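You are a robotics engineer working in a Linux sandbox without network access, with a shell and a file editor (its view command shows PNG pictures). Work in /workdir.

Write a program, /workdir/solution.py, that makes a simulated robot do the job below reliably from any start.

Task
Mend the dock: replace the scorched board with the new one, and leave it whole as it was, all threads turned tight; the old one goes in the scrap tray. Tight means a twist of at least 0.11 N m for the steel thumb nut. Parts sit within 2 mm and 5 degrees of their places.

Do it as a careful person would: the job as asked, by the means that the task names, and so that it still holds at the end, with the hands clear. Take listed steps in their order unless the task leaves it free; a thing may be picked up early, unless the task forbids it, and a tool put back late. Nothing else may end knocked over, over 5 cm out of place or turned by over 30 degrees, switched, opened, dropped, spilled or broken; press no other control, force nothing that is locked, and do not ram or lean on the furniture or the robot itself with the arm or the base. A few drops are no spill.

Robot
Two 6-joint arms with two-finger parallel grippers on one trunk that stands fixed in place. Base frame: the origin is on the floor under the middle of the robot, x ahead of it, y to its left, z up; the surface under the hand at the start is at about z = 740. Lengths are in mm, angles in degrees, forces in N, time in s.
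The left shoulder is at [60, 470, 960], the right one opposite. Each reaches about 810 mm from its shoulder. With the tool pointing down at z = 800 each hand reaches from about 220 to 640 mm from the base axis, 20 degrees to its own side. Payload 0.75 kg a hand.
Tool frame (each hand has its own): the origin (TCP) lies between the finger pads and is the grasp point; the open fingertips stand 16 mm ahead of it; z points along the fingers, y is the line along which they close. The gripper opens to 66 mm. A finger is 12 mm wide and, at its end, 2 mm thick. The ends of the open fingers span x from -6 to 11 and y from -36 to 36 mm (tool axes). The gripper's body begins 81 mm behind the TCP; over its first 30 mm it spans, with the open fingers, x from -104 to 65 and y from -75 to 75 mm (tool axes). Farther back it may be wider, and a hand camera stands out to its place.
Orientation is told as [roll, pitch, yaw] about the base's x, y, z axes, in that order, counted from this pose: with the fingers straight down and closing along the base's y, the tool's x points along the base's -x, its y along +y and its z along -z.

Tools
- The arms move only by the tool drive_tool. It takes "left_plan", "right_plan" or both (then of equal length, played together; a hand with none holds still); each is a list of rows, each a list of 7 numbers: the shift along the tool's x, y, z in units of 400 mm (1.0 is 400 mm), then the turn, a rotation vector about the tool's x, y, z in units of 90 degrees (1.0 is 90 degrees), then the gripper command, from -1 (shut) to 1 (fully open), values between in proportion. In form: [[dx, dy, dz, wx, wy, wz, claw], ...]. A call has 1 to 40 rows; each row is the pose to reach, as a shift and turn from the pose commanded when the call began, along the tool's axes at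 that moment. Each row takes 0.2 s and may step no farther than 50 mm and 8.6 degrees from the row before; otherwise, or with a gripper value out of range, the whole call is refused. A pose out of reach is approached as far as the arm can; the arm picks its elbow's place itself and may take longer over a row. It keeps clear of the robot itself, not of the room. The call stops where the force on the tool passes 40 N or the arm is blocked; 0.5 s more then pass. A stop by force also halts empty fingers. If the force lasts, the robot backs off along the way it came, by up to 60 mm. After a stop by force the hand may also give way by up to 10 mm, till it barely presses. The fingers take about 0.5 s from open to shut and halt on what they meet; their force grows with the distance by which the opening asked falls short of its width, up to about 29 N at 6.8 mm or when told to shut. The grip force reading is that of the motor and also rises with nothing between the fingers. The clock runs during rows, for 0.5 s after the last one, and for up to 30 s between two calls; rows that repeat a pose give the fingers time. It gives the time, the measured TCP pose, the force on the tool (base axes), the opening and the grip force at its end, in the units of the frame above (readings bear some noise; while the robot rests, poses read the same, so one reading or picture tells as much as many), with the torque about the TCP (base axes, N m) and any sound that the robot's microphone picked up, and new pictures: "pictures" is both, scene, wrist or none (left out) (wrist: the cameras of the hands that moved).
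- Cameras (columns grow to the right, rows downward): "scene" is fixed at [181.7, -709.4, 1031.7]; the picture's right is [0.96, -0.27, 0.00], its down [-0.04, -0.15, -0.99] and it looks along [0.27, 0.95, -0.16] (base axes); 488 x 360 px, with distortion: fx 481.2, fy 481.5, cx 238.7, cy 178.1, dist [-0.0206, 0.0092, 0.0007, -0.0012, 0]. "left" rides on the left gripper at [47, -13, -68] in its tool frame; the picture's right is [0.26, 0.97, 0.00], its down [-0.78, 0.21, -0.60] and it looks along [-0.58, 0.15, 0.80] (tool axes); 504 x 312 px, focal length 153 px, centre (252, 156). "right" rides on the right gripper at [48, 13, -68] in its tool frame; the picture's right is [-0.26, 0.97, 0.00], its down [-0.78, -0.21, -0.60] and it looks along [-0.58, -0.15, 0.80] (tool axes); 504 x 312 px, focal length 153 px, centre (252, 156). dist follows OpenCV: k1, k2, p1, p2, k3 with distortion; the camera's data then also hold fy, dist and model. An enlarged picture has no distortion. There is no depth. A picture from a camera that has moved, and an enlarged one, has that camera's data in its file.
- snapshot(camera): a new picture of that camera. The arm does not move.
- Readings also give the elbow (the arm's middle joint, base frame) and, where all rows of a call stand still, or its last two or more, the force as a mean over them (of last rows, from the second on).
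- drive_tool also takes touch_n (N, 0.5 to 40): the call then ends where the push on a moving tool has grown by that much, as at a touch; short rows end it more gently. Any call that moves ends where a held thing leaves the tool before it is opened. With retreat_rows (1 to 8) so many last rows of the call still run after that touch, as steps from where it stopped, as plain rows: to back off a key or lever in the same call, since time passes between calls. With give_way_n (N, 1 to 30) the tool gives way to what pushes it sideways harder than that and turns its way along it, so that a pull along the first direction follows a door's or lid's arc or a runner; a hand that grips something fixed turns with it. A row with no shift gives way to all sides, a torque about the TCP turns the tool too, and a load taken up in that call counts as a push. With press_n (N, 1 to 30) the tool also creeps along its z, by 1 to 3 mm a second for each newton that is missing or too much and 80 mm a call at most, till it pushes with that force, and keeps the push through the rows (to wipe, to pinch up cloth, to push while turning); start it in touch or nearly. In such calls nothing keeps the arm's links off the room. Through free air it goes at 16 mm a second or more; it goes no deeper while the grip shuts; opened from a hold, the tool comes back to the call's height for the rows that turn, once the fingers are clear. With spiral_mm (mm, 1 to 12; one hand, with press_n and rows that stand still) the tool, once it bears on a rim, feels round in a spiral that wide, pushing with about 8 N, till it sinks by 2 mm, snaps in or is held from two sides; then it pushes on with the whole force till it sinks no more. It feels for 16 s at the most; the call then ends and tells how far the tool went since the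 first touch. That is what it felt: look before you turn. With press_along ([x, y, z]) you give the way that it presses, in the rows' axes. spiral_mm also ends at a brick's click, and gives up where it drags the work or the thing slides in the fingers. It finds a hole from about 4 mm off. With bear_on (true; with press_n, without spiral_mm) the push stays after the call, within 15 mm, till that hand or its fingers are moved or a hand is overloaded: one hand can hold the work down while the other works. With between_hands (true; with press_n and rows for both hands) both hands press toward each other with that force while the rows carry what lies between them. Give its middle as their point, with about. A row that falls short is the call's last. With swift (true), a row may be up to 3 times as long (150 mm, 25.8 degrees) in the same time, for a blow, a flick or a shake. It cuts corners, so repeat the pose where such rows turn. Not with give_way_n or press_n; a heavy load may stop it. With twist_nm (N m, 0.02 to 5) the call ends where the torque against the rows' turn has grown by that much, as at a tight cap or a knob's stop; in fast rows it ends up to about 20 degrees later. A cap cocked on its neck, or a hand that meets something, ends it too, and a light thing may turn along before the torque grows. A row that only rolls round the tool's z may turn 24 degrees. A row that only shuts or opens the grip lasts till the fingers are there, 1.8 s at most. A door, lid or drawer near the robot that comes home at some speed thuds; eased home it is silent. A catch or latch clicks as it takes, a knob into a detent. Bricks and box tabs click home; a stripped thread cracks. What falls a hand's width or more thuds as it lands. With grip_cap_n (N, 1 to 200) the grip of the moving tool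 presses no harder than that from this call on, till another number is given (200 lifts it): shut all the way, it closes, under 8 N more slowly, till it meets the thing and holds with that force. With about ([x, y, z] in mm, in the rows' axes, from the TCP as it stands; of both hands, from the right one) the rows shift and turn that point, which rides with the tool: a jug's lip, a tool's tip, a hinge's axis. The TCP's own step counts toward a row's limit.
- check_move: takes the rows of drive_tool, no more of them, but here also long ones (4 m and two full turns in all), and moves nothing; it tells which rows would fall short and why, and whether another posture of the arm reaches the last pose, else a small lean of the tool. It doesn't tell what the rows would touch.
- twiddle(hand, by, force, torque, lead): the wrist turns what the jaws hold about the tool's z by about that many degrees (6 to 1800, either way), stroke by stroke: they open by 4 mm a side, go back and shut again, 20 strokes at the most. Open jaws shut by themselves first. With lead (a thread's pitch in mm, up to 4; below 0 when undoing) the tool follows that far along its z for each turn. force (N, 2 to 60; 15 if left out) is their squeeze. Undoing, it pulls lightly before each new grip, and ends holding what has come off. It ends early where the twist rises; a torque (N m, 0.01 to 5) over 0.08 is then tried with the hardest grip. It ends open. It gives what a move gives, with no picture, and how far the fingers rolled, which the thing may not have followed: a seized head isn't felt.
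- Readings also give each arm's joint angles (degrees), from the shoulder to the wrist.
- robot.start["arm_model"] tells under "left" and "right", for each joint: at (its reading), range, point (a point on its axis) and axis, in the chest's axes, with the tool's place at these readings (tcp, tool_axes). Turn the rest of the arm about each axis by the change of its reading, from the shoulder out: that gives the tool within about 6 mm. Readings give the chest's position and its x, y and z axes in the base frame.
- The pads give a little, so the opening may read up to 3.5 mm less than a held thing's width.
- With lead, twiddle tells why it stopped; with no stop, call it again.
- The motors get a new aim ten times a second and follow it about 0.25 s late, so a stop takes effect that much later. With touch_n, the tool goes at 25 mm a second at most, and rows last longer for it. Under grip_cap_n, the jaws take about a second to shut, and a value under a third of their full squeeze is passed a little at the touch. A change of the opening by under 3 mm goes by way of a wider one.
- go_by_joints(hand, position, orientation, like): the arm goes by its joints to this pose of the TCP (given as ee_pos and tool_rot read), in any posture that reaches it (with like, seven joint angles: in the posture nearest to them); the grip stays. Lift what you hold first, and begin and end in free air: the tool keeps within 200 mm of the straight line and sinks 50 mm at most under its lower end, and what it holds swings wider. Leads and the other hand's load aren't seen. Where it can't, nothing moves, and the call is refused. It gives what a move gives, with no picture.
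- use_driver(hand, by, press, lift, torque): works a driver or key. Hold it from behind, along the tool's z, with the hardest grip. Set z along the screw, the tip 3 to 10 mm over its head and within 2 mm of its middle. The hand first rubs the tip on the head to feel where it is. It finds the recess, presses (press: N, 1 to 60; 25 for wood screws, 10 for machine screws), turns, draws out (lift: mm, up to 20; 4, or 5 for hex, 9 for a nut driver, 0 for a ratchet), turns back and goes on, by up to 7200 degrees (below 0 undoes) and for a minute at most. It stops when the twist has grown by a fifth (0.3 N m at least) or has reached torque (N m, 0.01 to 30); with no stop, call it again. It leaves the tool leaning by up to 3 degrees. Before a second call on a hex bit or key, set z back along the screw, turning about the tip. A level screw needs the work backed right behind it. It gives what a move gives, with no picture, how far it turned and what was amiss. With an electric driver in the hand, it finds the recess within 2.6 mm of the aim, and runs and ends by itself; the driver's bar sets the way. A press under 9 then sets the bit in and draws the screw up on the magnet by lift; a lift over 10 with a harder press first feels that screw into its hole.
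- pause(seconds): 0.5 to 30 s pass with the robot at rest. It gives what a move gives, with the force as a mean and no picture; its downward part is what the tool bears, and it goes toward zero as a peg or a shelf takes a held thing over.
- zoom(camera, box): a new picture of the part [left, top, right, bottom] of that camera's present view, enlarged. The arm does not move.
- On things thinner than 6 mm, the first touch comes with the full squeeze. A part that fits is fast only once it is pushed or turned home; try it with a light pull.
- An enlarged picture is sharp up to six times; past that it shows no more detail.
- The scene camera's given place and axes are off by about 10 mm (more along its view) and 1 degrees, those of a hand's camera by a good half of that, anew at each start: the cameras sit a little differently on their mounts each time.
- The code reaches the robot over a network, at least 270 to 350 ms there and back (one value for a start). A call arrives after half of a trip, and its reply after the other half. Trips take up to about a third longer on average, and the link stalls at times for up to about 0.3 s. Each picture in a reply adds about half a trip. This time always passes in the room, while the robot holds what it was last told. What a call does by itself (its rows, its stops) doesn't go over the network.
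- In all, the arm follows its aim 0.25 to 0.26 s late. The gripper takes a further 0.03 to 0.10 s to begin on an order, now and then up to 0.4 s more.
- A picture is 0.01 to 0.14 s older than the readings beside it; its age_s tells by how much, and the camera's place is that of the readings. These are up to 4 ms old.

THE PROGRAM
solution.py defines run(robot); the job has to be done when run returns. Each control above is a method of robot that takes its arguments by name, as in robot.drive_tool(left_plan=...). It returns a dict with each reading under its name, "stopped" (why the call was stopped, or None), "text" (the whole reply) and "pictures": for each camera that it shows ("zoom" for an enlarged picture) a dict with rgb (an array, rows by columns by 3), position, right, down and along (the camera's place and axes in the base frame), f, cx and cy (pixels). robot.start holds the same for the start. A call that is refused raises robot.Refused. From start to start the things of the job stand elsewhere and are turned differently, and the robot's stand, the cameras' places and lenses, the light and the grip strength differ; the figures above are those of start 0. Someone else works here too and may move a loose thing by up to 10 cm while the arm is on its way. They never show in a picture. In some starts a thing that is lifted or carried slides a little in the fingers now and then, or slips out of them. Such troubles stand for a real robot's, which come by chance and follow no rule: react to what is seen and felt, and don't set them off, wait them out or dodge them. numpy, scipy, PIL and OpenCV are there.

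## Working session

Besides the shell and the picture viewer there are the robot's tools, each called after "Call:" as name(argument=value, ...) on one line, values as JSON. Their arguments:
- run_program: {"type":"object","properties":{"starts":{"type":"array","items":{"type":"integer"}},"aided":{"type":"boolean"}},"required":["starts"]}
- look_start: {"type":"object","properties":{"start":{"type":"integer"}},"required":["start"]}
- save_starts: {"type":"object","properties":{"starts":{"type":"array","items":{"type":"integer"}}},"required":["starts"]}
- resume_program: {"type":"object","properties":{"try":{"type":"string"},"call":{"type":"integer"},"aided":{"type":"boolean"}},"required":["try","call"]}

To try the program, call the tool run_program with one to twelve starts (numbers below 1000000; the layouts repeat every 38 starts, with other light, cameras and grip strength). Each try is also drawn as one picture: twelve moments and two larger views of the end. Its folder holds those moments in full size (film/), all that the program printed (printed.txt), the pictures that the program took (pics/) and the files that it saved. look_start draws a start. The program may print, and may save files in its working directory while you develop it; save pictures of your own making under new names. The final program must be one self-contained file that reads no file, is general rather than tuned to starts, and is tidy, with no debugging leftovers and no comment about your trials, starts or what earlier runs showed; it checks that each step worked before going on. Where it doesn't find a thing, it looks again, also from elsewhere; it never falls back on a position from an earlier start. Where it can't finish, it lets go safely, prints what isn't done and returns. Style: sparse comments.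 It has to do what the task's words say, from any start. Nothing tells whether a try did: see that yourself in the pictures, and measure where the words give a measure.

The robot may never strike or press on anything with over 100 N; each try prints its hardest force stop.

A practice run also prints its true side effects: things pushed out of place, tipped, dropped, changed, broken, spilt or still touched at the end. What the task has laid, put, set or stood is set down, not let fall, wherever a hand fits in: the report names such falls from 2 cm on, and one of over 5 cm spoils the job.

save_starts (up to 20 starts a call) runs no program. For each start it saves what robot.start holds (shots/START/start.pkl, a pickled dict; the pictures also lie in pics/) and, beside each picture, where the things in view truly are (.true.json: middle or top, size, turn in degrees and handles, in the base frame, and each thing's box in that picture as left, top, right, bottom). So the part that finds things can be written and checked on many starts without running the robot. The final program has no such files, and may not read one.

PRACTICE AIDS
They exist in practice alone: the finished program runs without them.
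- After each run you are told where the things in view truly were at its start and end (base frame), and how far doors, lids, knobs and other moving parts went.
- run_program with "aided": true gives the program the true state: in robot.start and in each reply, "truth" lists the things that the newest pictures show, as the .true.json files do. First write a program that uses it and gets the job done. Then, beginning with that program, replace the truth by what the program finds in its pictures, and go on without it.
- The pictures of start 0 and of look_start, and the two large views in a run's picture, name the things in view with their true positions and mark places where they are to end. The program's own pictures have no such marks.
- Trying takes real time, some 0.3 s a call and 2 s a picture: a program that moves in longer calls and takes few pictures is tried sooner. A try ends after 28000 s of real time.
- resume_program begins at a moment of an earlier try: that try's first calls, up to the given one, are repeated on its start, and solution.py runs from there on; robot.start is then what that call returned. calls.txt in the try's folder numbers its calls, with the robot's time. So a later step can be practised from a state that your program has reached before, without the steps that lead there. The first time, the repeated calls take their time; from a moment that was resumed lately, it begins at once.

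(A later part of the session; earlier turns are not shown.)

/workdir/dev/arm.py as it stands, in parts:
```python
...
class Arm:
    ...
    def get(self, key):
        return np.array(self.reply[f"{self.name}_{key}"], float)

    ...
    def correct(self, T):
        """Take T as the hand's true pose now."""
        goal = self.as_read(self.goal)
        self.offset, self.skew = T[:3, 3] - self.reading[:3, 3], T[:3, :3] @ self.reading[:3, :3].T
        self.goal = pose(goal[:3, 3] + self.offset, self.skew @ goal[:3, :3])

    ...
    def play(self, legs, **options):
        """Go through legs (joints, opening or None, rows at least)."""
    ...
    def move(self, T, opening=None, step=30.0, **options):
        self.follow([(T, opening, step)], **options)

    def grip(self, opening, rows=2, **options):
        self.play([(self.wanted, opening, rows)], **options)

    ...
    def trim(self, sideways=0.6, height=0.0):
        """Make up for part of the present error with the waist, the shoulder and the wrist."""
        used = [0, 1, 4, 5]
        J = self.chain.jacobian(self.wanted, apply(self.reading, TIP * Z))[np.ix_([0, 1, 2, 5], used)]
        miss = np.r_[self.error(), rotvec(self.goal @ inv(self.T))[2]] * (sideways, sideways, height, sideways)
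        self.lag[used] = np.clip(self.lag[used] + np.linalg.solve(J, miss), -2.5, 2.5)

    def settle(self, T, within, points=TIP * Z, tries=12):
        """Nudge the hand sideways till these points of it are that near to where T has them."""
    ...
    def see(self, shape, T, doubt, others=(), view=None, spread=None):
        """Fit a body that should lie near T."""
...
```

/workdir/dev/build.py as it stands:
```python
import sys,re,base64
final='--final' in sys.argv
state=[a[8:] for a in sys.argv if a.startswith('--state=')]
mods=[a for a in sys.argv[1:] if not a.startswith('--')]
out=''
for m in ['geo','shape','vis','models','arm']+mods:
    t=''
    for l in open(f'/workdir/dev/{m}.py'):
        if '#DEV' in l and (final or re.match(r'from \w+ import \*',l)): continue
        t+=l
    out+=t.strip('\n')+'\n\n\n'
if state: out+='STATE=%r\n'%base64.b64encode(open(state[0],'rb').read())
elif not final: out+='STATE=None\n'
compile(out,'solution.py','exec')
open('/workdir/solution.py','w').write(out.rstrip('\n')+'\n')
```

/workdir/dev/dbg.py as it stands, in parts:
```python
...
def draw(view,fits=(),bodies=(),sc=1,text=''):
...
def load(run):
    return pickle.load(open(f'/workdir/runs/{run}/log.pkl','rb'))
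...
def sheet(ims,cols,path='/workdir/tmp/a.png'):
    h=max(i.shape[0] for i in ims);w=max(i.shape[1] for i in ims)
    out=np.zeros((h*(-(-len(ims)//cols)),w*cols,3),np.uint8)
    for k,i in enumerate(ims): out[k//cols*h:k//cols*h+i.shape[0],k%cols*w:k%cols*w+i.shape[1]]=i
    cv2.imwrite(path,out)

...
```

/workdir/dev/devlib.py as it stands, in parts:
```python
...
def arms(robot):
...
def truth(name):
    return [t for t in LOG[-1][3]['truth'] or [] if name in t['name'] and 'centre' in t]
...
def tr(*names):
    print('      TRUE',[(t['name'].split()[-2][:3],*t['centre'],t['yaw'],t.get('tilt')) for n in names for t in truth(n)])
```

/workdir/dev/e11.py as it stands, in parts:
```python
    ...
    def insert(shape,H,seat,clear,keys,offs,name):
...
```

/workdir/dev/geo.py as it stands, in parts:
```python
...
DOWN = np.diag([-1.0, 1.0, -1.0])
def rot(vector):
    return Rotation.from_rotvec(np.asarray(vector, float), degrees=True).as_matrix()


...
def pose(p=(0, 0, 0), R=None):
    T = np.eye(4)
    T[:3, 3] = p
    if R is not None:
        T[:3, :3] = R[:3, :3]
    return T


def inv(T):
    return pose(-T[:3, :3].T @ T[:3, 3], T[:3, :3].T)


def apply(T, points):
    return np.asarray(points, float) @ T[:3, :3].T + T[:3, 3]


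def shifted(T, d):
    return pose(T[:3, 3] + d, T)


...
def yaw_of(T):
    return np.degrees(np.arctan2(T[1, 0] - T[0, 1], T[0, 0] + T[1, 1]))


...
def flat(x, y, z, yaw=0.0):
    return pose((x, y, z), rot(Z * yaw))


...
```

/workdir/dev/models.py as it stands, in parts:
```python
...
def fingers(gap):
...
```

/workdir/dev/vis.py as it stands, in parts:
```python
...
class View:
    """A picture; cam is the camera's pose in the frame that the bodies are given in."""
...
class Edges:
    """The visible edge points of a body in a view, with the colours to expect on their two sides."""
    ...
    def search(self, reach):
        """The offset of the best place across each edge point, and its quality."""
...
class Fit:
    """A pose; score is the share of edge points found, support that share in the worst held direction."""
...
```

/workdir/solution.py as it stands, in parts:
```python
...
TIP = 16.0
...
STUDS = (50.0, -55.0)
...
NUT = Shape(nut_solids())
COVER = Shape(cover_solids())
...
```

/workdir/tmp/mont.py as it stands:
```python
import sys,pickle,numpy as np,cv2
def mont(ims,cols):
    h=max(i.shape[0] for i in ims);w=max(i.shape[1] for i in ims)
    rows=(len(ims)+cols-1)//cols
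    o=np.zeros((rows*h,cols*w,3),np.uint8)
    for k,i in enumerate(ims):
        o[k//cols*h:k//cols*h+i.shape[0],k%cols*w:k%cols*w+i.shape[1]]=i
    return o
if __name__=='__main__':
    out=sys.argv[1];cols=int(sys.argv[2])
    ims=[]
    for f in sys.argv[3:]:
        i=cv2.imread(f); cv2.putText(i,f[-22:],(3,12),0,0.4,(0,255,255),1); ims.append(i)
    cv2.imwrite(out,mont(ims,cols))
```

```bash
cd /workdir; cat dev/dbg.py tmp/s.py tmp/tab.py; python3 tmp/tab.py; ls runs/019_start3 runs/014_start3
```

```text
from vis import *
import sys,pickle,glob
sys.path.insert(0,'/workdir/tmp')
from mont import mont
np.set_printoptions(precision=2,suppress=True,linewidth=200)
def draw(view,fits=(),bodies=(),sc=1,text=''):
    im=cv2.resize(np.clip(view.rgb,0,255).astype(np.uint8)[:,:,::-1],None,fx=sc,fy=sc,interpolation=cv2.INTER_CUBIC)
    def dot(p,c):
        p=(p+0.5)*sc-0.5
        if sc>1: cv2.circle(im,(int(p[0]*16),int(p[1]*16)),12,c,-1,cv2.LINE_AA,4)
        elif 0<=p[0]<im.shape[1]-1 and 0<=p[1]<im.shape[0]-1: im[int(p[1]+.5),int(p[0]+.5)]=c
    for i,(s,T) in enumerate(bodies):
        for p in Edges(view,s,T,[b for j,b in enumerate(bodies) if j!=i],3).pixel: dot(p,(255,0,255))
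    for f in fits:
        for e,tg,q in f.matches:
            if e.view is not view: continue
            px=view.project(apply(f.T,e.points));r=((px-tg)*e.normal).sum(1)
            for p,a,b in zip(px,r,q): dot(p,(0,255,0) if abs(a)<1.2 and b>.15 else (0,0,255))
    cv2.putText(im,text,(3,12),0,0.42,(0,0,0),3);cv2.putText(im,text,(3,12),0,0.42,(0,255,255),1)
    return im
def bundle(build,par,obs,free=None,reach=3,prior=1.0):
    """obs: list of (list of (view,kwargs,others)), T; one GN step on par, poses marginalised"""
    keys=list(free or par); H=np.eye(len(keys))*prior; g=np.zeros(len(keys)); cache={}
    def shapes(kw):
        k=tuple(kw.items())
        if k not in cache: cache[k]=[build(**par,**kw)]+[build(**{**par,n:par[n]+1e-3},**kw) for n in keys]
        return cache[k]
    allr=[];sc=[]
    for o in obs:
        T=o['T']
        for it in range(2):
            Js=[];rs=[];ws=[]
            for v,kw,oth in o['views']:
                S=shapes(kw);e=Edges(v,S[0],T,oth,3)
                if not len(e.pixel): continue
                off,q=e.search(reach);tg=e.pixel+e.normal*off[:,None]
                res=lambda s,T:((v.project(apply(T,s.at(e.edge,e.t)))-tg)*e.normal).sum(1)
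                r=res(S[0],T)
                Js.append(np.stack([(res(S[0],T@pose(d[:3]*.01,rot(d[3:]*.01)))-r)/.01 for d in np.eye(6)]+[(res(s,T)-r)/1e-3 for s in S[1:]],1))
                rs.append(r);ws.append(q*np.clip(1-(r/(reach*1.0))**2,0,1)**2)
            J=np.vstack(Js);r=np.concatenate(rs);w=np.concatenate(ws)
            A=J.T@(J*w[:,None]);b=J.T@(w*r)
            pr=np.array(o.get('prior',[1e-3]*6));aw=inv(o.get('T0',T))@T
            A[:6,:6]+=np.diag(pr);b[:6]+=pr*np.r_[aw[:3,3],rotvec(aw)]
            Ai=np.linalg.inv(A[:6,:6]);d=-Ai@b[:6]
            if it==0: T=T@pose(d[:3],rot(d[3:]))
        o['tmp']=(T,Ai,A[:6,6:],b[:6])
        H+=A[6:,6:]-A[6:,:6]@Ai@A[:6,6:];g+=b[6:]-A[6:,:6]@Ai@b[:6]
        allr.append(np.sqrt((w*r*r).sum()/w.sum()));sc.append(((abs(r)<1.2)&(w>.1)).mean());o['score']=sc[-1]
    dp=-np.linalg.solve(H,g)
    for o in obs:
        T,Ai,B,b=o['tmp'];d=-Ai@(b+B@dp);o['T']=T@pose(d[:3],rot(d[3:]))
    par=dict(par)
    for k,x in zip(keys,dp): par[k]=round(float(par[k]+x),3)
    print('rms %.3f score %.3f'%(np.mean(allr),np.mean(sc)))
    return par
def load(run):
    return pickle.load(open(f'/workdir/runs/{run}/log.pkl','rb'))
def view_of(l):
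    return View(l[2],l[3]['mount'],l[3]['tint'])
def sheet(ims,cols,path='/workdir/tmp/a.png'):
    h=max(i.shape[0] for i in ims);w=max(i.shape[1] for i in ims)
    out=np.zeros((h*(-(-len(ims)//cols)),w*cols,3),np.uint8)
    for k,i in enumerate(ims): out[k//cols*h:k//cols*h+i.shape[0],k%cols*w:k%cols*w+i.shape[1]]=i
    cv2.imwrite(path,out)

def rect(view,T,z,xr,yr,s=5,grid=10):
    xs=np.arange(xr[0],xr[1],1/s);ys=np.arange(yr[1],yr[0],-1/s)
    P=np.stack([*np.meshgrid(xs,ys),np.full((len(ys),len(xs)),float(z))],-1)
    px=view.project(apply(T,P)).astype(np.float32)
    im=cv2.remap(np.clip(view.rgb,0,255).astype(np.uint8)[:,:,::-1],px[...,0],px[...,1],cv2.INTER_CUBIC)
    for x in range(int(np.ceil(xr[0]/grid))*grid,int(xr[1]),grid):
        cv2.putText(im,str(x),(int((x-xr[0])*s)-8,10),0,.33,(0,255,255),1)
        for y in range(int(np.ceil(yr[0]/grid))*grid,int(yr[1]),grid):
            cv2.drawMarker(im,(int((x-xr[0])*s),int((yr[1]-y)*s)),(0,0,255),cv2.MARKER_CROSS,5)
            cv2.putText(im,str(y),(0,int((yr[1]-y)*s)+3),0,.33,(0,255,255),1)
    return im
import sys; sys.path.insert(0,'/workdir/dev')
from dbg import *
L=load(sys.argv[1]); cols=int(sys.argv[2]); sc=float(sys.argv[3])
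idx=[]
for a in sys.argv[4:]:
    if '-' in a: x,y=a.split('-'); idx+=list(range(int(x),min(len(L),int(y))+1))
    else: idx.append(int(a))
sheet([draw(view_of(L[i-1]),sc=sc,text=str(i)) for i in idx if L[i-1][0]=='zoom'],cols)
import json,pickle,numpy as np
names=set()
for s in range(38):
    T={}
    for c in ('scene','right','left'):
        for t in json.load(open(f'shots/{s}/pics/000_{c}.true.json'))['things']:
            if 'centre' in t: T[(t['name'],tuple(t['centre']))]=t
    d=pickle.load(open(f'shots/{s}/start.pkl','rb'))
    o=f'{s:2d} '
    for n in ('dock cover','steel thumb nut','new board','scrap tray','dock leaflet'):
        for (k,c),t in T.items():
            names.add((k,tuple(t['size'])))
            if k==n:
                o+=f"{n.split()[-1][:3]}({c[0]:.0f},{c[1]:.0f}"+(f",{c[2]:.0f}" if n=='dock cover' else '')+(f";{t['yaw']:.0f}) " if 'nut' not in n else ')')
    print(o,'cam',np.round(d['pictures']['scene']['position']).astype(int).tolist())
print(sorted(names))
 0 cov(380,45,768;-90) nut(380,100)nut(380,-5)boa(465,-90;-156) tra(405,204;13) lea(655,-64;-95)  cam [182, -709, 1032]
 1 cov(480,95,768;-90) nut(480,150)nut(480,45)boa(372,216;71) tra(596,243;-88)  cam [185, -651, 1105]
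 2 cov(430,45,768;-90) nut(430,100)nut(430,-5)boa(284,-54;-167) tra(546,79;-99)  cam [153, -771, 1089]
 3 cov(380,145,768;-90) nut(380,200)nut(380,95)boa(263,157;141) tra(495,259;-103) lea(689,88;-98)  cam [277, 788, 1360]
 4 cov(430,95,768;-90) nut(430,150)nut(430,45)boa(394,-52;132) tra(563,113;-104)  cam [271, -626, 1356]
 5 cov(480,95,768;-90) nut(480,150)nut(480,45)boa(377,-83;175) tra(364,91;27) lea(682,42;-105)  cam [283, 678, 1356]
 6 cov(430,45,768;-90) nut(430,100)nut(430,-5)boa(472,-142;161) tra(563,112;-87)  cam [366, 614, 1347]
 7 cov(380,145,768;-90) nut(380,200)nut(380,95)boa(270,201;179) tra(504,95;-94) lea(725,117;-104)  cam [10, 760, 1351]
 8 cov(480,-55,768;-90) nut(480,0)nut(480,-105)boa(326,-202;126) tra(348,66;-174)  cam [199, 677, 1080]
 9 cov(480,-55,768;-90) nut(480,0)nut(480,-105)boa(320,12;143) tra(609,37;-77)  cam [283, -147, 1729]
10 cov(380,95,768;-90) nut(380,150)nut(380,45)boa(310,-87;-117) tra(513,102;-84)  cam [260, 826, 1060]
11 cov(430,-55,768;-90) nut(430,0)nut(430,-105)boa(278,-44;141) tra(528,39;-79)  cam [-166, 497, 1228]
12 cov(430,95,768;-90) nut(430,150)nut(430,45)boa(262,31;17) tra(548,214;-82) lea(776,56;-106)  cam [-136, -468, 1225]
13 cov(430,145,768;-90) nut(430,200)nut(430,95)boa(307,154;118) tra(541,277;-68)  cam [-41, 829, 1149]
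14 cov(430,95,768;-90) nut(430,150)nut(430,45)boa(277,155;169) tra(537,181;-85)  cam [121, 341, 1701]
15 cov(430,-5,768;-90) nut(430,50)nut(430,-55)boa(540,-2;139) tra(531,131;-84)  cam [137, 591, 1314]
16 cov(380,95,768;-90) nut(380,150)nut(380,45)boa(287,233;-87) tra(501,213;-101) lea(697,39;-97)  cam [22, 715, 1321]
17 cov(430,-5,768;-90) nut(430,50)nut(430,-55)boa(330,-146;-2) tra(307,32;-103) lea(635,-71;-81)  cam [-237, 492, 1164]
18 cov(430,95,768;-90) nut(430,150)nut(430,45)boa(294,60;27) tra(580,149;-106)  cam [-190, -458, 1125]
19 cov(530,95,768;-90) nut(530,150)nut(530,45)boa(470,-49;99) tra(403,148;-130)  cam [249, 791, 1094]
20 cov(430,45,768;-90) nut(430,100)nut(430,-5)boa(280,61;120) tra(561,200;-90)  cam [210, 67, 1717]
21 cov(480,95,768;-90) nut(480,150)nut(480,45)boa(380,70;-63) tra(530,233;-11)  cam [5, 782, 1138]
22 cov(430,-55,768;-90) nut(430,0)nut(430,-105)boa(344,-220;-118) tra(573,86;-81)  cam [162, 702, 1070]
23 cov(380,95,768;-90) nut(380,150)nut(380,45)boa(334,-82;-73) tra(505,134;-99) lea(705,15;-98)  cam [288, 730, 1338]
24 cov(380,145,768;-90) nut(380,200)nut(380,95)boa(309,288;-7) tra(485,299;-89) lea(694,32;-102)  cam [324, 1008, 1042]
25 cov(430,45,768;-90) nut(430,100)nut(430,-5)boa(279,-122;178) tra(549,170;-88) lea(736,-2;-98)  cam [382, 800, 1164]
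26 cov(380,45,768;-90) nut(380,100)nut(380,-5)boa(287,184;105) tra(495,158;-84) lea(677,36;-85)  cam [198, -700, 1051]
27 cov(380,145,768;-90) nut(380,200)nut(380,95)boa(336,-56;-68) tra(397,295;153) lea(670,139;-88)  cam [258, -608, 1033]
28 cov(480,95,768;-90) nut(480,150)nut(480,45)boa(370,-113;-116) tra(588,205;-86)  cam [287, 823, 1064]
29 cov(430,95,768;-90) nut(430,150)nut(430,45)boa(466,-72;69) tra(536,231;-76) lea(727,74;-96)  cam [164, 724, 1214]
30 cov(430,95,768;-90) nut(430,150)nut(430,45)boa(298,9;144) tra(578,234;-76)  cam [169, 916, 1106]
31 cov(480,45,768;-90) nut(480,100)nut(480,-5)boa(359,-12;113) tra(589,198;-85)  cam [-196, -413, 1035]
32 cov(380,95,768;-90) nut(380,150)nut(380,45)boa(338,-74;99) tra(328,252;-158) lea(622,3;-82)  cam [310, -696, 1055]
33 cov(380,145,768;-90) nut(380,200)nut(380,95)boa(282,-4;-21) tra(492,271;-73) lea(691,11;-82)  cam [-3, 806, 1227]
34 cov(480,45,768;-90) nut(480,100)nut(480,-5)boa(384,-70;88) tra(612,166;-94)  cam [169, -567, 1304]
35 cov(480,45,768;-90) nut(480,100)nut(480,-5)boa(332,-1;29) tra(358,168;-53)  cam [383, -688, 1242]
36 cov(330,95,768;-90) nut(330,150)nut(330,45)boa(316,-125;-168) tra(439,197;-76) lea(657,48;-79)  cam [338, -726, 1040]
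37 cov(430,-55,768;-90) nut(430,0)nut(430,-105)boa(494,-192;-104) tra(461,90;23)  cam [419, -708, 1369]
[('dock base', (130.0, 56.0, 43.0)), ('dock cover', (130.0, 56.0, 33.0)), ('dock leaflet', (420.0, 193.0, 265.0)), ('middle frame', (150.0, 128.0, 23.0)), ('new board', (82.0, 42.0, 15.0)), ('scrap tray', (125.0, 85.0, 20.0)), ('steel thumb nut', (15.0, 15.0, 11.0))]
runs/014_start3:
calls.txt
film
film.png
log.pkl
pics
printed.txt
solution.py
state_103.pkl
state_122.pkl
state_145.pkl
state_161.pkl
state_185.pkl
state_45.pkl
state_64.pkl

runs/019_start3:
calls.txt
film
film.png
log.pkl
pics
printed.txt
solution.py
state_403.pkl
state_478.pkl
```

View /workdir/start0/pics/000_scene.png

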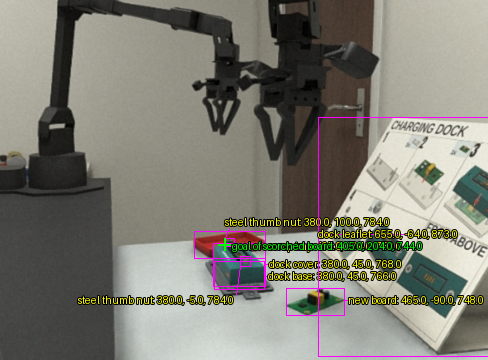

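View /workdir/start0/pics/000_left.png

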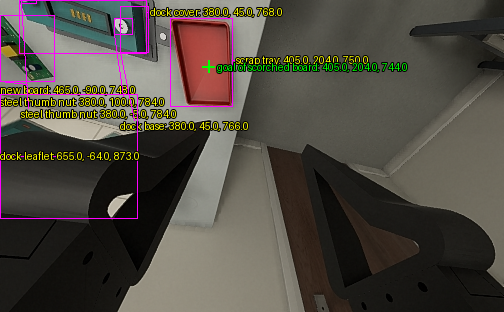

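View /workdir/runs/019_start3/film.png

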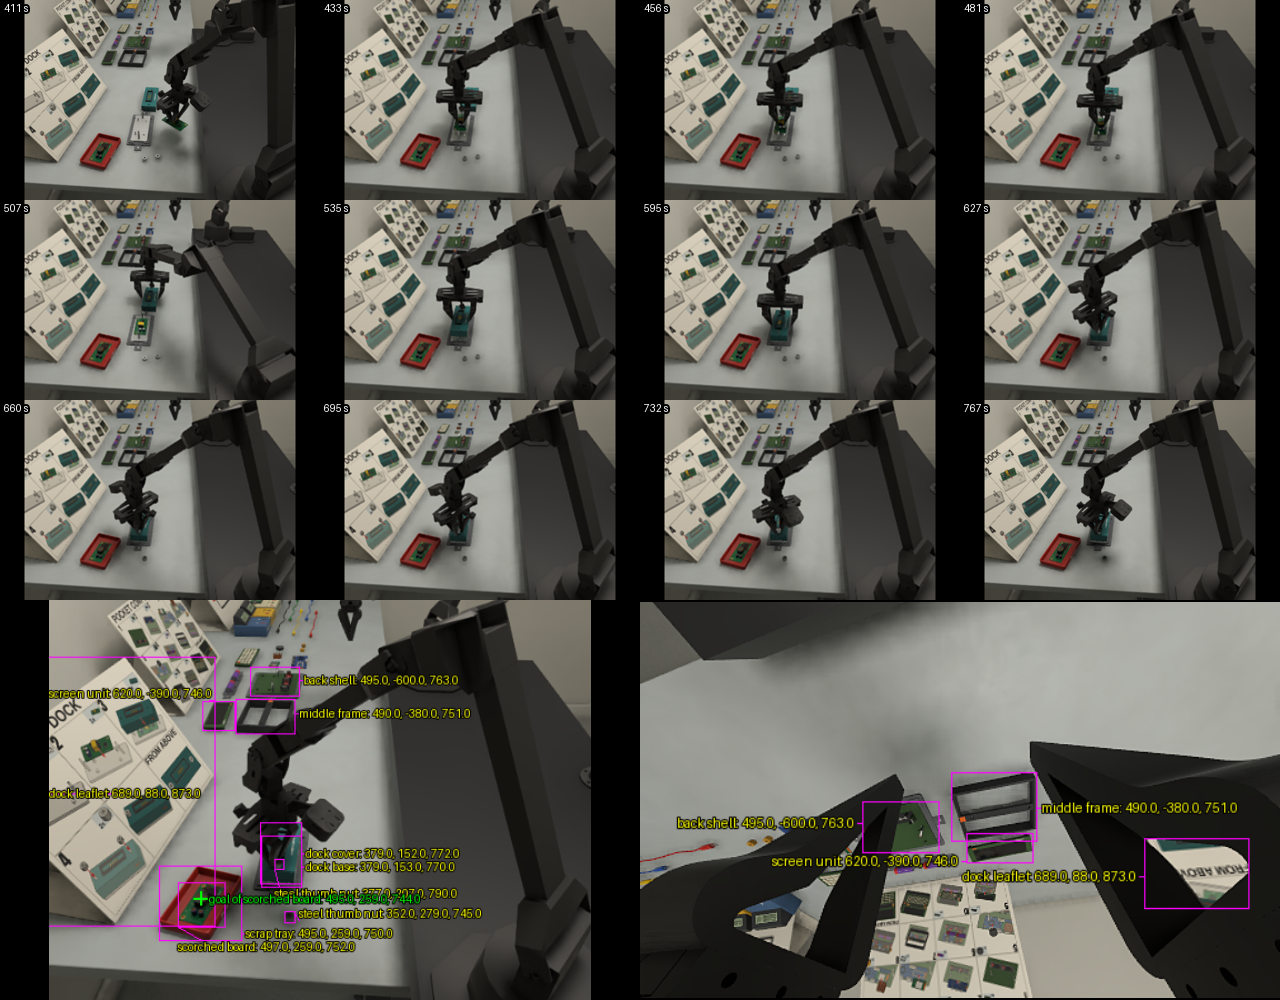

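```bash
cd /workdir; grep -n "<4[0-9][0-9]>" runs/019_start3/printed.txt | head -40; cd dev; python3 ../tmp/s.py 019_start3 3 1 400-435
```

```text
89:    <400> COVER 0.98 0.97 at [379.1 144.5 752.3] -90.0 tilt 0.6 moved [-0.1 -0.   0. ] [0.  0.1 0. ]
94:    <403> FITTED_COVER 1.00 0.99 at [379.5 145.7 751.7] -89.9 tilt 0.2 moved [-0.4  1.3 -0.3] [ 0.2 -0.  -0. ]
98:    <406> NUT 0.98 0.97 at [311.8 267.8 739.2] -40.0 tilt 0.0 moved [-0.2 -0.2 -0.8] [ 0.  0. -0.]
104:    <412> NUT 0.72 0.69 at [309.3 270.3 808.1] -40.2 tilt 1.2 moved [ 0.5 -0.3  0.5] [ 0.3  0.6 -0. ]
107:    <415> FITTED_COVER 0.82 0.75 at [379.5 148.4 752.4] -90.1 tilt 0.0 moved [-0.   2.7  0.4] [-0.   0.  -0.2]
108:    <416> STUD 0.11 0.07 at [380.  203.5 752. ] -90.1 tilt 0.0 moved [0.4 0.1 0. ] [-0.  0.  0.]
112:    <419> NUT 0.71 0.69 at [380.9 204.6 796.8] -40.2 tilt 0.4 moved [-0.  -0.   0.2] [-0.1 -0.2 -0. ]
121:    <428> NUT 0.86 0.82 at [381.1 205.8 787.7] -40.1 tilt 0.4 moved [-0.  -0.  -0.1] [-0.   0.1 -0. ]
127:    <431> NUT 0.76 0.74 at [380.2 203.  797. ] -40.1 tilt 0.7 moved [ 0. -0.  0.] [-0.1 -0.1  0. ]
139:    <443> NUT 0.84 0.79 at [383.1 201.3 787.7] -40.1 tilt 1.3 moved [-0. -0. -0.] [ 0.1 -0.   0. ]
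145:    <446> NUT 0.71 0.66 at [380.9 202.7 796.7] -39.9 tilt 0.8 moved [-0.   0.   0.1] [ 0.1 -0.  -0. ]
156:    <457> NUT 0.90 0.85 at [379.4 199.5 783.8] -40.2 tilt 0.1 moved [-0.1  0.1 -0. ] [ 0.8  1.  -0. ]
162:    <460> NUT 0.76 0.72 at [379.9 202.8 798.7] -40.0 tilt 0.8 moved [-0.   0.1 -0.1] [1.2 0.7 0.1]
178:    <476> NUT 0.95 0.93 at [380.6 205.2 787.8] -40.0 tilt 1.9 moved [-0.4  0.3  0.2] [1.9 1.7 0. ]
182:    <478> NUT 0.90 0.86 at [380.2 205.3 787.7] -40.1 tilt 1.7 moved [0.1 1.8 3.7] [ 1.6  0.5 -0. ]
196:    <490> NUT 0.91 0.90 at [379.1 203.8 787.3] -40.1 tilt 0.6 moved [-0.9  0.4  3.3] [0.6 0.1 0. ]
200:    <493> NUT 0.90 0.88 at [379.9 203.8 786.3] -40.1 tilt 0.6 moved [-0.2  0.4  2.9] [0.5 0.2 0. ]
204:    <496> NUT 0.89 0.86 at [379.4 203.4 785.9] -40.1 tilt 0.6 moved [-0.6 -0.1  3.1] [0.6 0.1 0. ]
208:    <499> NUT 0.86 0.80 at [380.2 203.9 784.4] -40.1 tilt 0.5 moved [0.2 0.4 2.2] [0.4 0.2 0. ]
```

View /workdir/tmp/a.png

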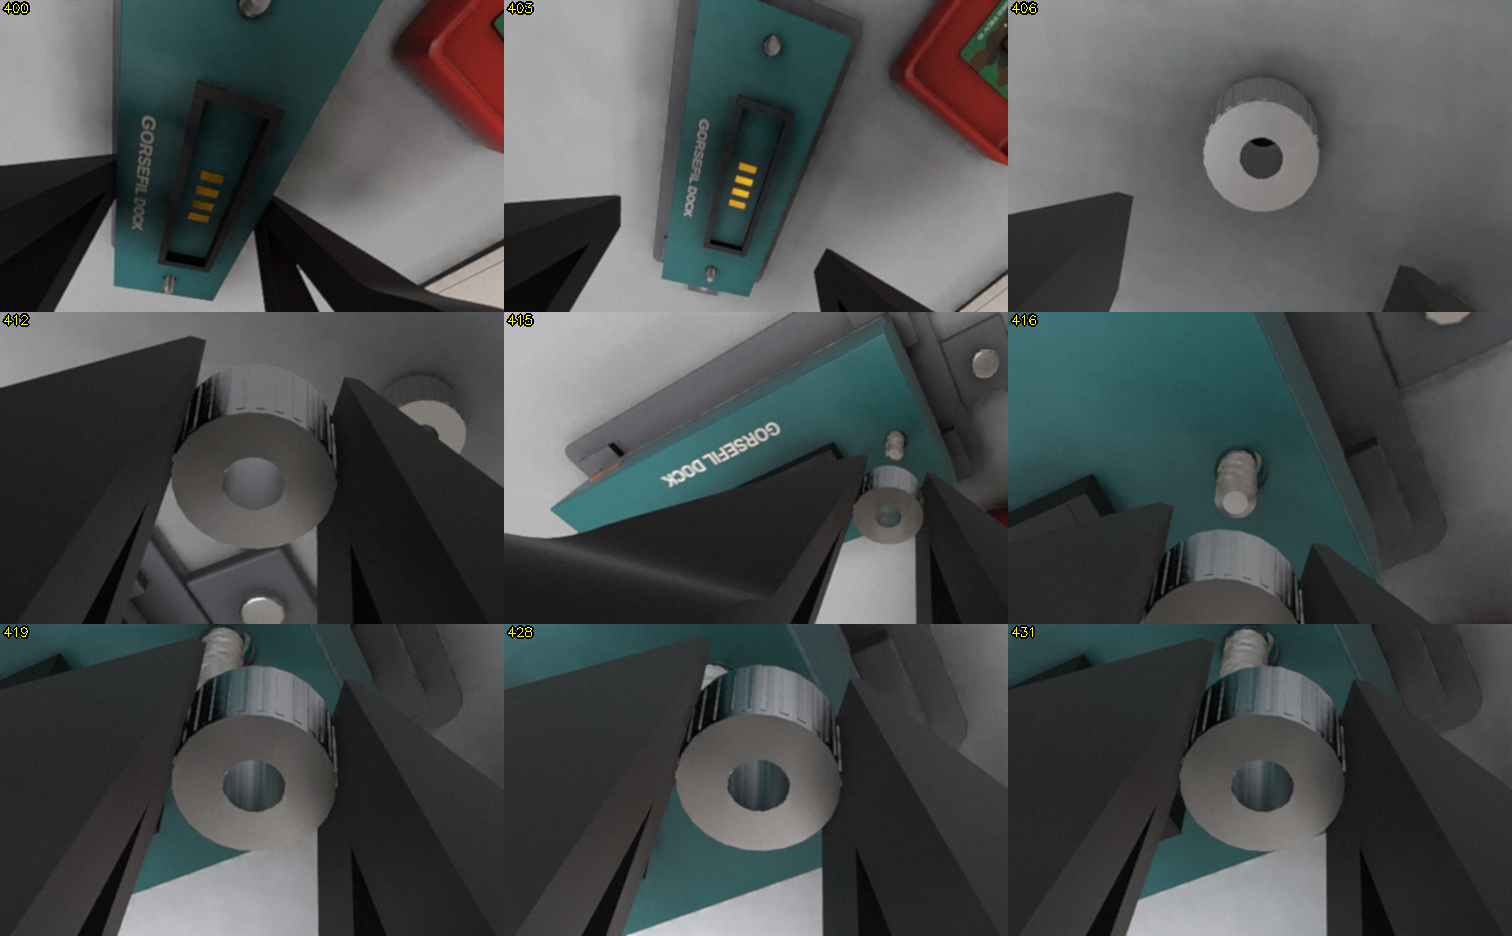

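```bash
cd /workdir/dev; cat > ../tmp/f.py <<'EOF'
import sys; sys.path.insert(0,'/workdir/dev')
from dbg import *
import models
from models import *
L=load(sys.argv[1]); cols=int(sys.argv[2]); sc=float(sys.argv[3])
idx=[]
for a in sys.argv[4:]:
    if '-' in a: x,y=a.split('-'); idx+=list(range(int(x),min(len(L),int(y))+1))
    else: idx.append(int(a))
ims=[]
for i in idx:
    l=L[i-1]
    if l[0]!='zoom': continue
    v=View(l[2],l[4]@l[3]['mount'],l[3]['tint']); fits=[]; txt=str(i)
    for f in l[3]['fits']:
        if not hasattr(models,f['shape']): continue
        s=getattr(models,f['shape']); oth=[(fingers(l[3]['gap']),l[4])]+[(getattr(models,n),t) for n,t in f['others'] if hasattr(models,n)]
        e=Edges(v,s,f['found'],oth,3)
        if not len(e.pixel): continue
        off,q=e.search(2); F=Fit(f['found']); F.matches=[(e,e.pixel+e.normal*off[:,None],q)]; fits.append(F)
        txt+=' %s %.2f %.2f'%(f['shape'],f['score'],f['support'])
    ims.append(draw(v,fits,sc=sc,text=txt))
sheet(ims,cols)
EOF
python3 ../tmp/f.py 019_start3 2 2 403 415 416 419
```

```text
(no output)
```

View /workdir/tmp/a.png

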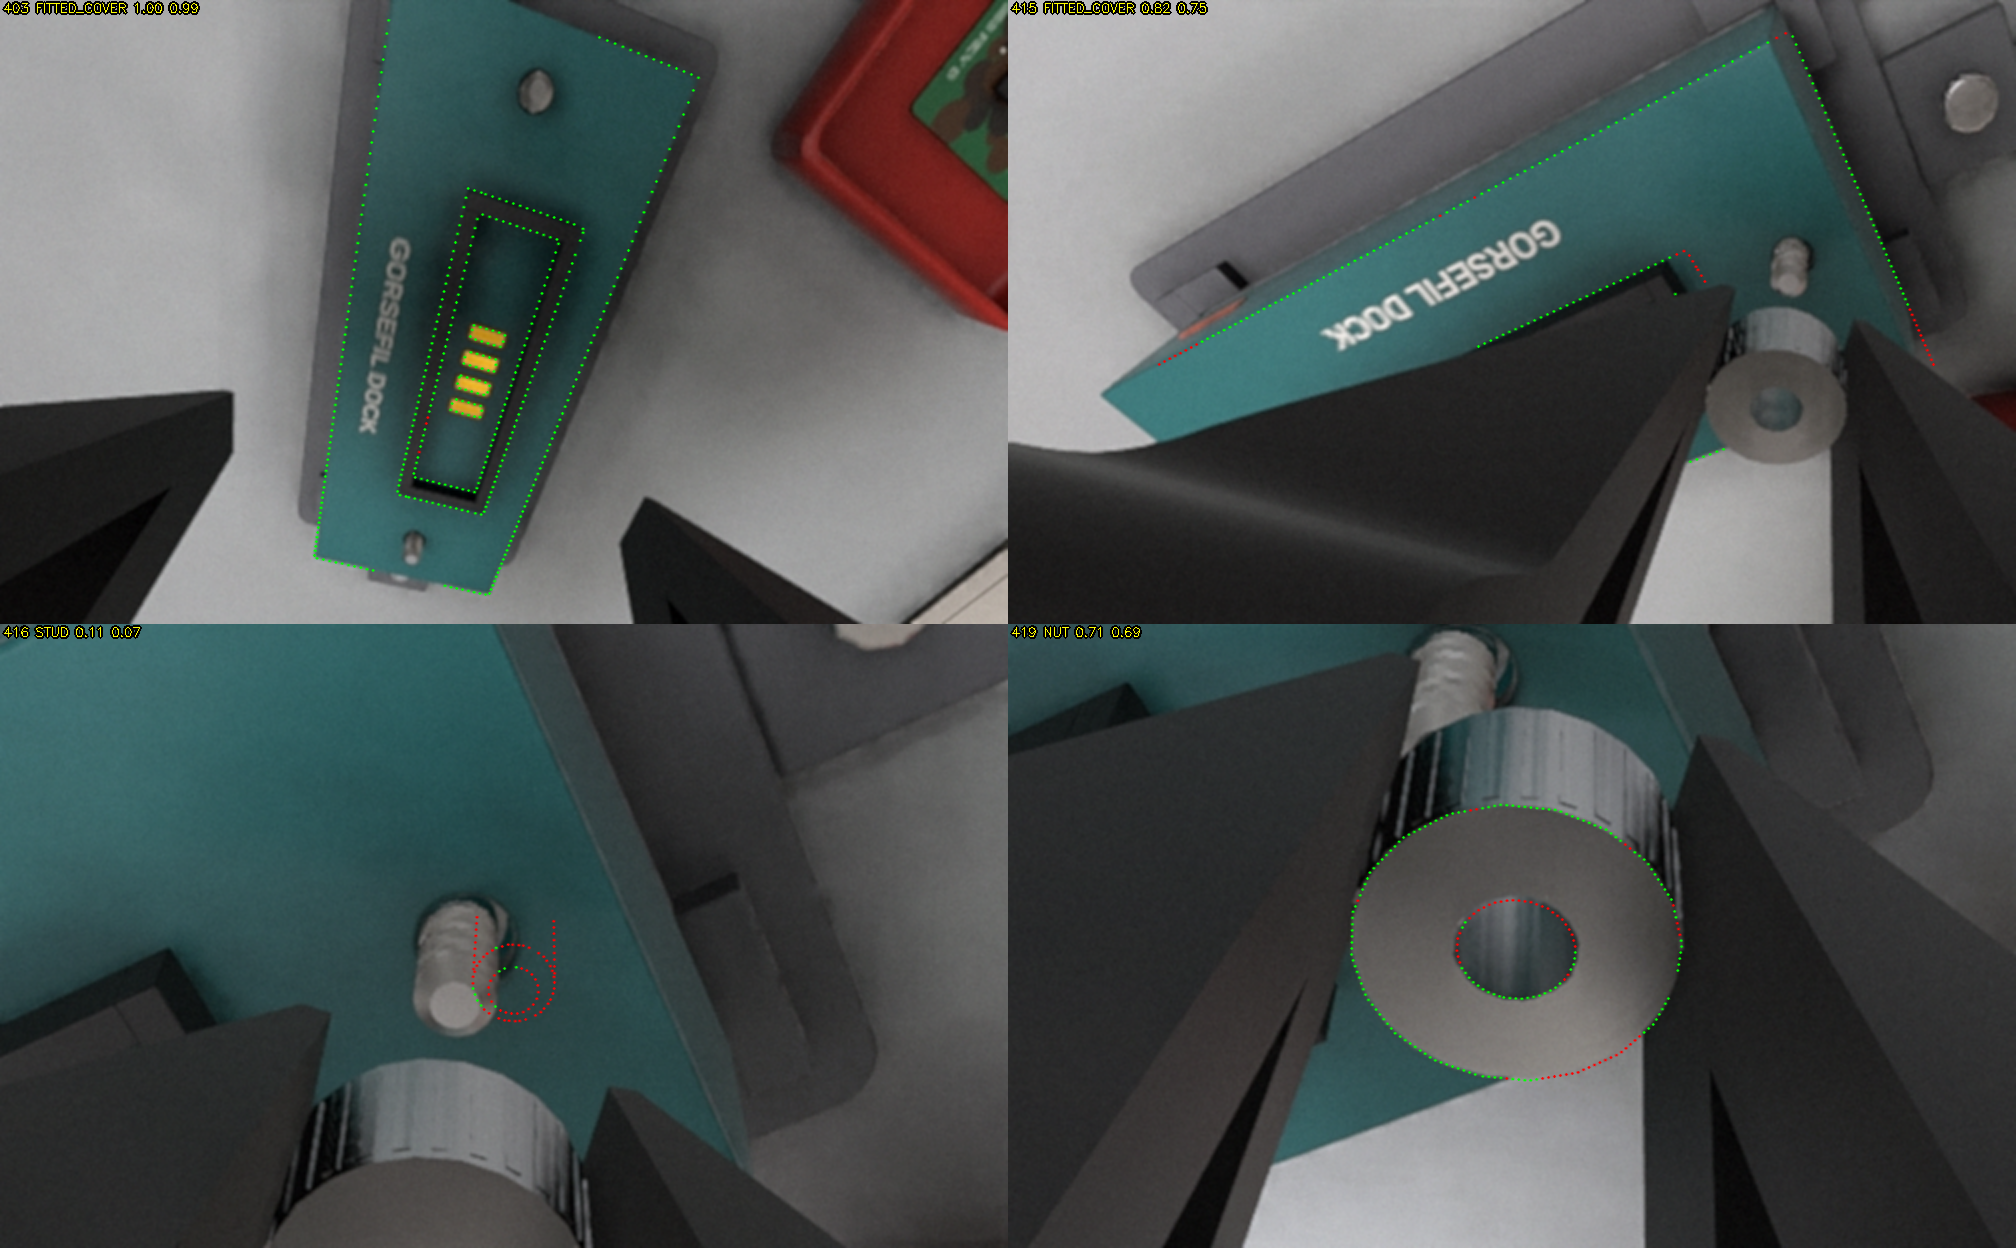

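```bash
cd /workdir/dev; cat > e12.py <<'EOF'
from devlib import *  #DEV
def job(robot):
    a,b,save,ex=arms(robot)
    W=dict(D=ex['D'])
    def look(shape,T,doubt,others=(),least=.6):
        F=a.see(shape,T,doubt,others); assert F.merit>least
        L=flat(*F.T[:2,3],T[2,3],yaw_of(F.T)); a.correct(L@inv(F.T)@a.T); return L
    def held(shape,H,doubt=(2,2,2,1,3,1)):
        F=a.see(shape,a.T@H,doubt); assert F.merit>.5
        return inv(a.T)@F.T
    def insert(shape,H,seat,clear,keys,offs,name):
        for off in offs:
            G=lambda h:seat@pose((*off,h))@inv(H)
            print('--- offset',off)
            a.move(G(clear+9),step=3); a.trim(.5,.5)
            a.move(G(clear+5),step=2); a.settle(a.goal,1,apply(H,keys))
            a.move(G(clear+2),step=2)
            a.settle(a.goal,.5,apply(H,keys))
            for h in np.arange(clear-1,-6,-2.):
                a.move(G(h),step=1); z=(inv(seat)@a.T@H)[2,3]
                if a.get('contact_force')[2]>5 or z<.8: break
            H=held(shape,H); tr(name,'base'); print('height',(inv(seat)@a.T@H)[:3,3])
            if z<2: return
        assert 0
    def pick(shape,T,grasp,op,doubt=(6,6,3,1,1,3)):
        a.lag*=0
        a.move(shifted(T@grasp,85*Z),opening=op); a.move(shifted(T@grasp,45*Z),step=8)
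        T=look(shape,T,doubt); G=T@grasp
        a.move(shifted(G,25*Z),step=4); a.trim(.5,.5); a.move(shifted(G,16*Z),step=3); a.settle(a.goal,1.5); a.move(G,step=3); a.settle(G,1)
        H=inv(a.T)@T; a.grip(0,grip_cap_n=200)
        a.move(shifted(G,70*Z),step=6)
        return held(shape,H)
    grasp=pose((0,0,4),DOWN)@pose((-2.5,0,-TIP))
    H=pick(NUT,flat(312,268,740,-40),grasp,26,(5,5,3,.2,.2,.01)); a.lag*=0
    S=W['D']@flat(STUDS[1],0,32,50)
    a.move(S@pose(45*Z)@inv(H),step=15); a.move(S@pose(28*Z)@inv(H),step=4)
    W['D']=look(FITTED_COVER,W['D'],(3,3,2,.5,.5,1),[(NUT,a.T@H)])
    F=a.see(STUD,W['D']@flat(STUDS[1],0,0),(5,5,.1,.01,.01,.01),[(NUT,a.T@H),(COVER,W['D'])]); assert F.merit>.6
    S=F.T@flat(0,0,32,50)
    insert(NUT,H,S,4.3,[(0,0,0)],[(0,0),(1,0),(-1,0),(0,1),(0,-1)],'nut')
    a.grip(21); F=a.see(NUT,S,(2,2,3,3,3,.01),[(COVER,W['D'])]); tr('nut')
    save('nut placed',D=W['D'],S=S)
    G=S@pose((0,0,1.7),DOWN)@pose((0,0,-TIP)); a.move(G); a.settle(G,1.2)
    def stroke(q7,op,wait,**kw):
        q=a.wanted.copy(); a.goal=a.goal@pose(R=rot((q[5]-q7)*Z)); q[5]=q7; a.way[1]=0
        a.play([(a.wanted,op,wait),(q,op,1)][wait==0:],**kw)
    for k in range(10):
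        stroke(168,21,1); a.settle(a.goal,1.5)
        stroke(-168,0,2,grip_cap_n=5); a.see(NUT,S@pose(-min(5,.6*k)*Z),(2,2,3,1,1,.01),[(COVER,W['D'])]); tr('nut','base')
    stroke(60,21,1); a.settle(a.goal,1.5)
    save('run down',D=W['D'],S=S)
    a.grip(0,grip_cap_n=200); tr('nut','base')
    for q in list(range(59,48,-1))+list(range(46,20,-4)):
        stroke(q,0,0); tr('nut','base')
    stroke(-20,0,0); tr('nut','base')
    a.grip(21); print(truth('nut'))
EOF
python3 build.py devlib e12 --state=../runs/019_start3/state_403.pkl
```

```text
(no output)
```

Call:
resume_program(try="019_start3", call=403, aided=true)

```text
start 3: the program crashed; ended at 714 s after 53 calls; force stops 0; side effects: dock nut is still touched; picture: runs/020_start3/film.png
truly, at the start (base frame, mm): new board middle [263.0, 157.0, 748.0], turned 141.0 degrees; dock cover middle [380.0, 145.0, 768.0], turned -90.0 degrees; steel thumb nut middle [380.0, 200.0, 784.0], turned -90.0 degrees; steel thumb nut middle [380.0, 95.0, 784.0], turned -90.0 degrees; scrap tray top [495.0, 259.0, 744.0], turned -103.0 degrees; dock base middle [380.0, 145.0, 766.0], turned -90.0 degrees; scrap tray middle [495.0, 259.0, 750.0], turned -103.0 degrees; dock leaflet middle [689.0, 88.0, 873.0], turned -98.0 degrees
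truly, at the end (base frame, mm): new board middle [379.0, 146.0, 767.0], turned -89.0 degrees; dock cover middle [379.0, 145.0, 771.0], turned -89.0 degrees; steel thumb nut middle [376.0, 200.0, 787.0], turned -89.0 degrees; steel thumb nut middle [352.0, 279.0, 745.0], turned -80.0 degrees; scorched board middle [497.0, 259.0, 752.0], turned -103.0 degrees; scrap tray top [495.0, 259.0, 744.0], turned -103.0 degrees; dock base middle [379.0, 145.0, 769.0], turned -89.0 degrees; scrap tray middle [495.0, 259.0, 750.0], turned -103.0 degrees; middle frame middle [490.0, -380.0, 751.0], turned -92.0 degrees; dock leaflet middle [689.0, 88.0, 873.0], turned -98.0 degrees; back shell middle [495.0, -600.0, 763.0], turned -90.0 degrees; screen unit middle [620.0, -390.0, 746.0], turned -88.0 degrees
.2 gap 13.5 4.0
    <447> NUT 0.86 0.83 at [379.5 199.7 779.9] -40.0 tilt 0.3 moved [ 0.3  0.  -1.7] [-0.3  0.  -0. ]
      TRUE [('thu', 380.0, 200.0, 786.0, 130.0, 0), ('thu', 352.0, 279.0, 745.0, -80.0, 0), ('doc', 380.0, 145.0, 767.0, -90.0, 0)]
  [448] 688.3 l [379.7 200.2 785.2] err [ 0.5  0.5 -0.5] [-0.5 -0.6 -0.2] F [ 0.4  0.2 -0.2] Tz 0.03 q7 167.8 gap 21.6 0.1
  [449] 693.2 l [380.  199.5 785.5] err [ 0.8 -0.2 -0.2] [-0.7 -0.6 -0.1] F [ 2.3 -2.5 -0.2] Tz 0.05 q7 -168.2 gap 13.5 4.3
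    <450> NUT 0.83 0.81 at [379.8 199.5 779.4] -40.0 tilt 0.4 moved [ 0.6 -0.2 -1.6] [-0.3 -0.2 -0. ]
      TRUE [('thu', 380.0, 200.0, 785.0, 174.0, 0), ('thu', 352.0, 279.0, 745.0, -80.0, 0), ('doc', 380.0, 145.0, 766.0, -90.0, 0)]
  [451] 698.1 l [380.  199.5 785.8] err [ 0.8 -0.2  0.1] [-0.6 -0.7 -0.3] F [ 0.7 -0.2  0.4] Tz 0.08 q7 167.7 gap 21.6 0.0
  [452] 703.4 l [380.4 199.2 785.4] err [ 1.2 -0.5 -0.3] [-0.6 -0.7  0.3] F [ 0.8 -0.9  0.8] Tz 0.08 q7 -167.6 gap 14.4 4.9
    <453> NUT 0.86 0.83 at [379.9 199.3 778.5] -40.0 tilt 0.3 moved [ 0.7 -0.4 -1.9] [-0.3  0.1 -0. ]
      TRUE [('thu', 381.0, 200.0, 784.0, -79.0, 0), ('thu', 352.0, 279.0, 745.0, -80.0, 0), ('doc', 380.0, 145.0, 766.0, -90.0, 0)]
  [454] 708.3 l [380.9 199.9 785.2] err [ 1.6  0.2 -0.5] [-0.5 -0.9 -0.1] F [ 0.9 -1.3  0.3] Tz 0.0 q7 168.0 gap 21.6 0.1
  [455] 709.3 l [380.6 200.1 785.1] err [ 1.4  0.4 -0.6] [-0.6 -0.8 -0.1] F [ 1.7 -2.9 -1. ] Tz 0.02 q7 168.0 gap 21.6 0.1
  [456] 713.5 l [385.9 200.3 787.8] err [6.7 0.6 2.1] [-1.2 -0.8 40.7] F [ 1.   0.5 -0.8] Tz 0.04 q7 -127.7 gap 0.3 0.4 stopped in row 17 (left hand): the held thing left the tool; the commanded pose is now the measured one
Traceback (most recent call last):
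  File "solution.py", line 689, in run
    try: job(robot)
         ~~~^^^^^^^
  File "solution.py", line 750, in job
    stroke(-168,0,2,grip_cap_n=5); a.see(NUT,S@pose(-min(5,.6*k)*Z),(2,2,3,1,1,.01),[(COVER,W['D'])]); tr('nut','base')
    ~~~~~~^^^^^^^^^^^^^^^^^^^^^^^
  File "solution.py", line 747, in stroke
    a.play([(a.wanted,op,wait),(q,op,1)][wait==0:],**kw)
    ~~~~~~^^^^^^^^^^^^^^^^^^^^^^^^^^^^^^^^^^^^^^^^^^^^^^
  File "solution.py", line 585, in play
    raise Failure(f"the {self.name} arm was stopped")
<run_path>.Failure: the left arm was stopped
```

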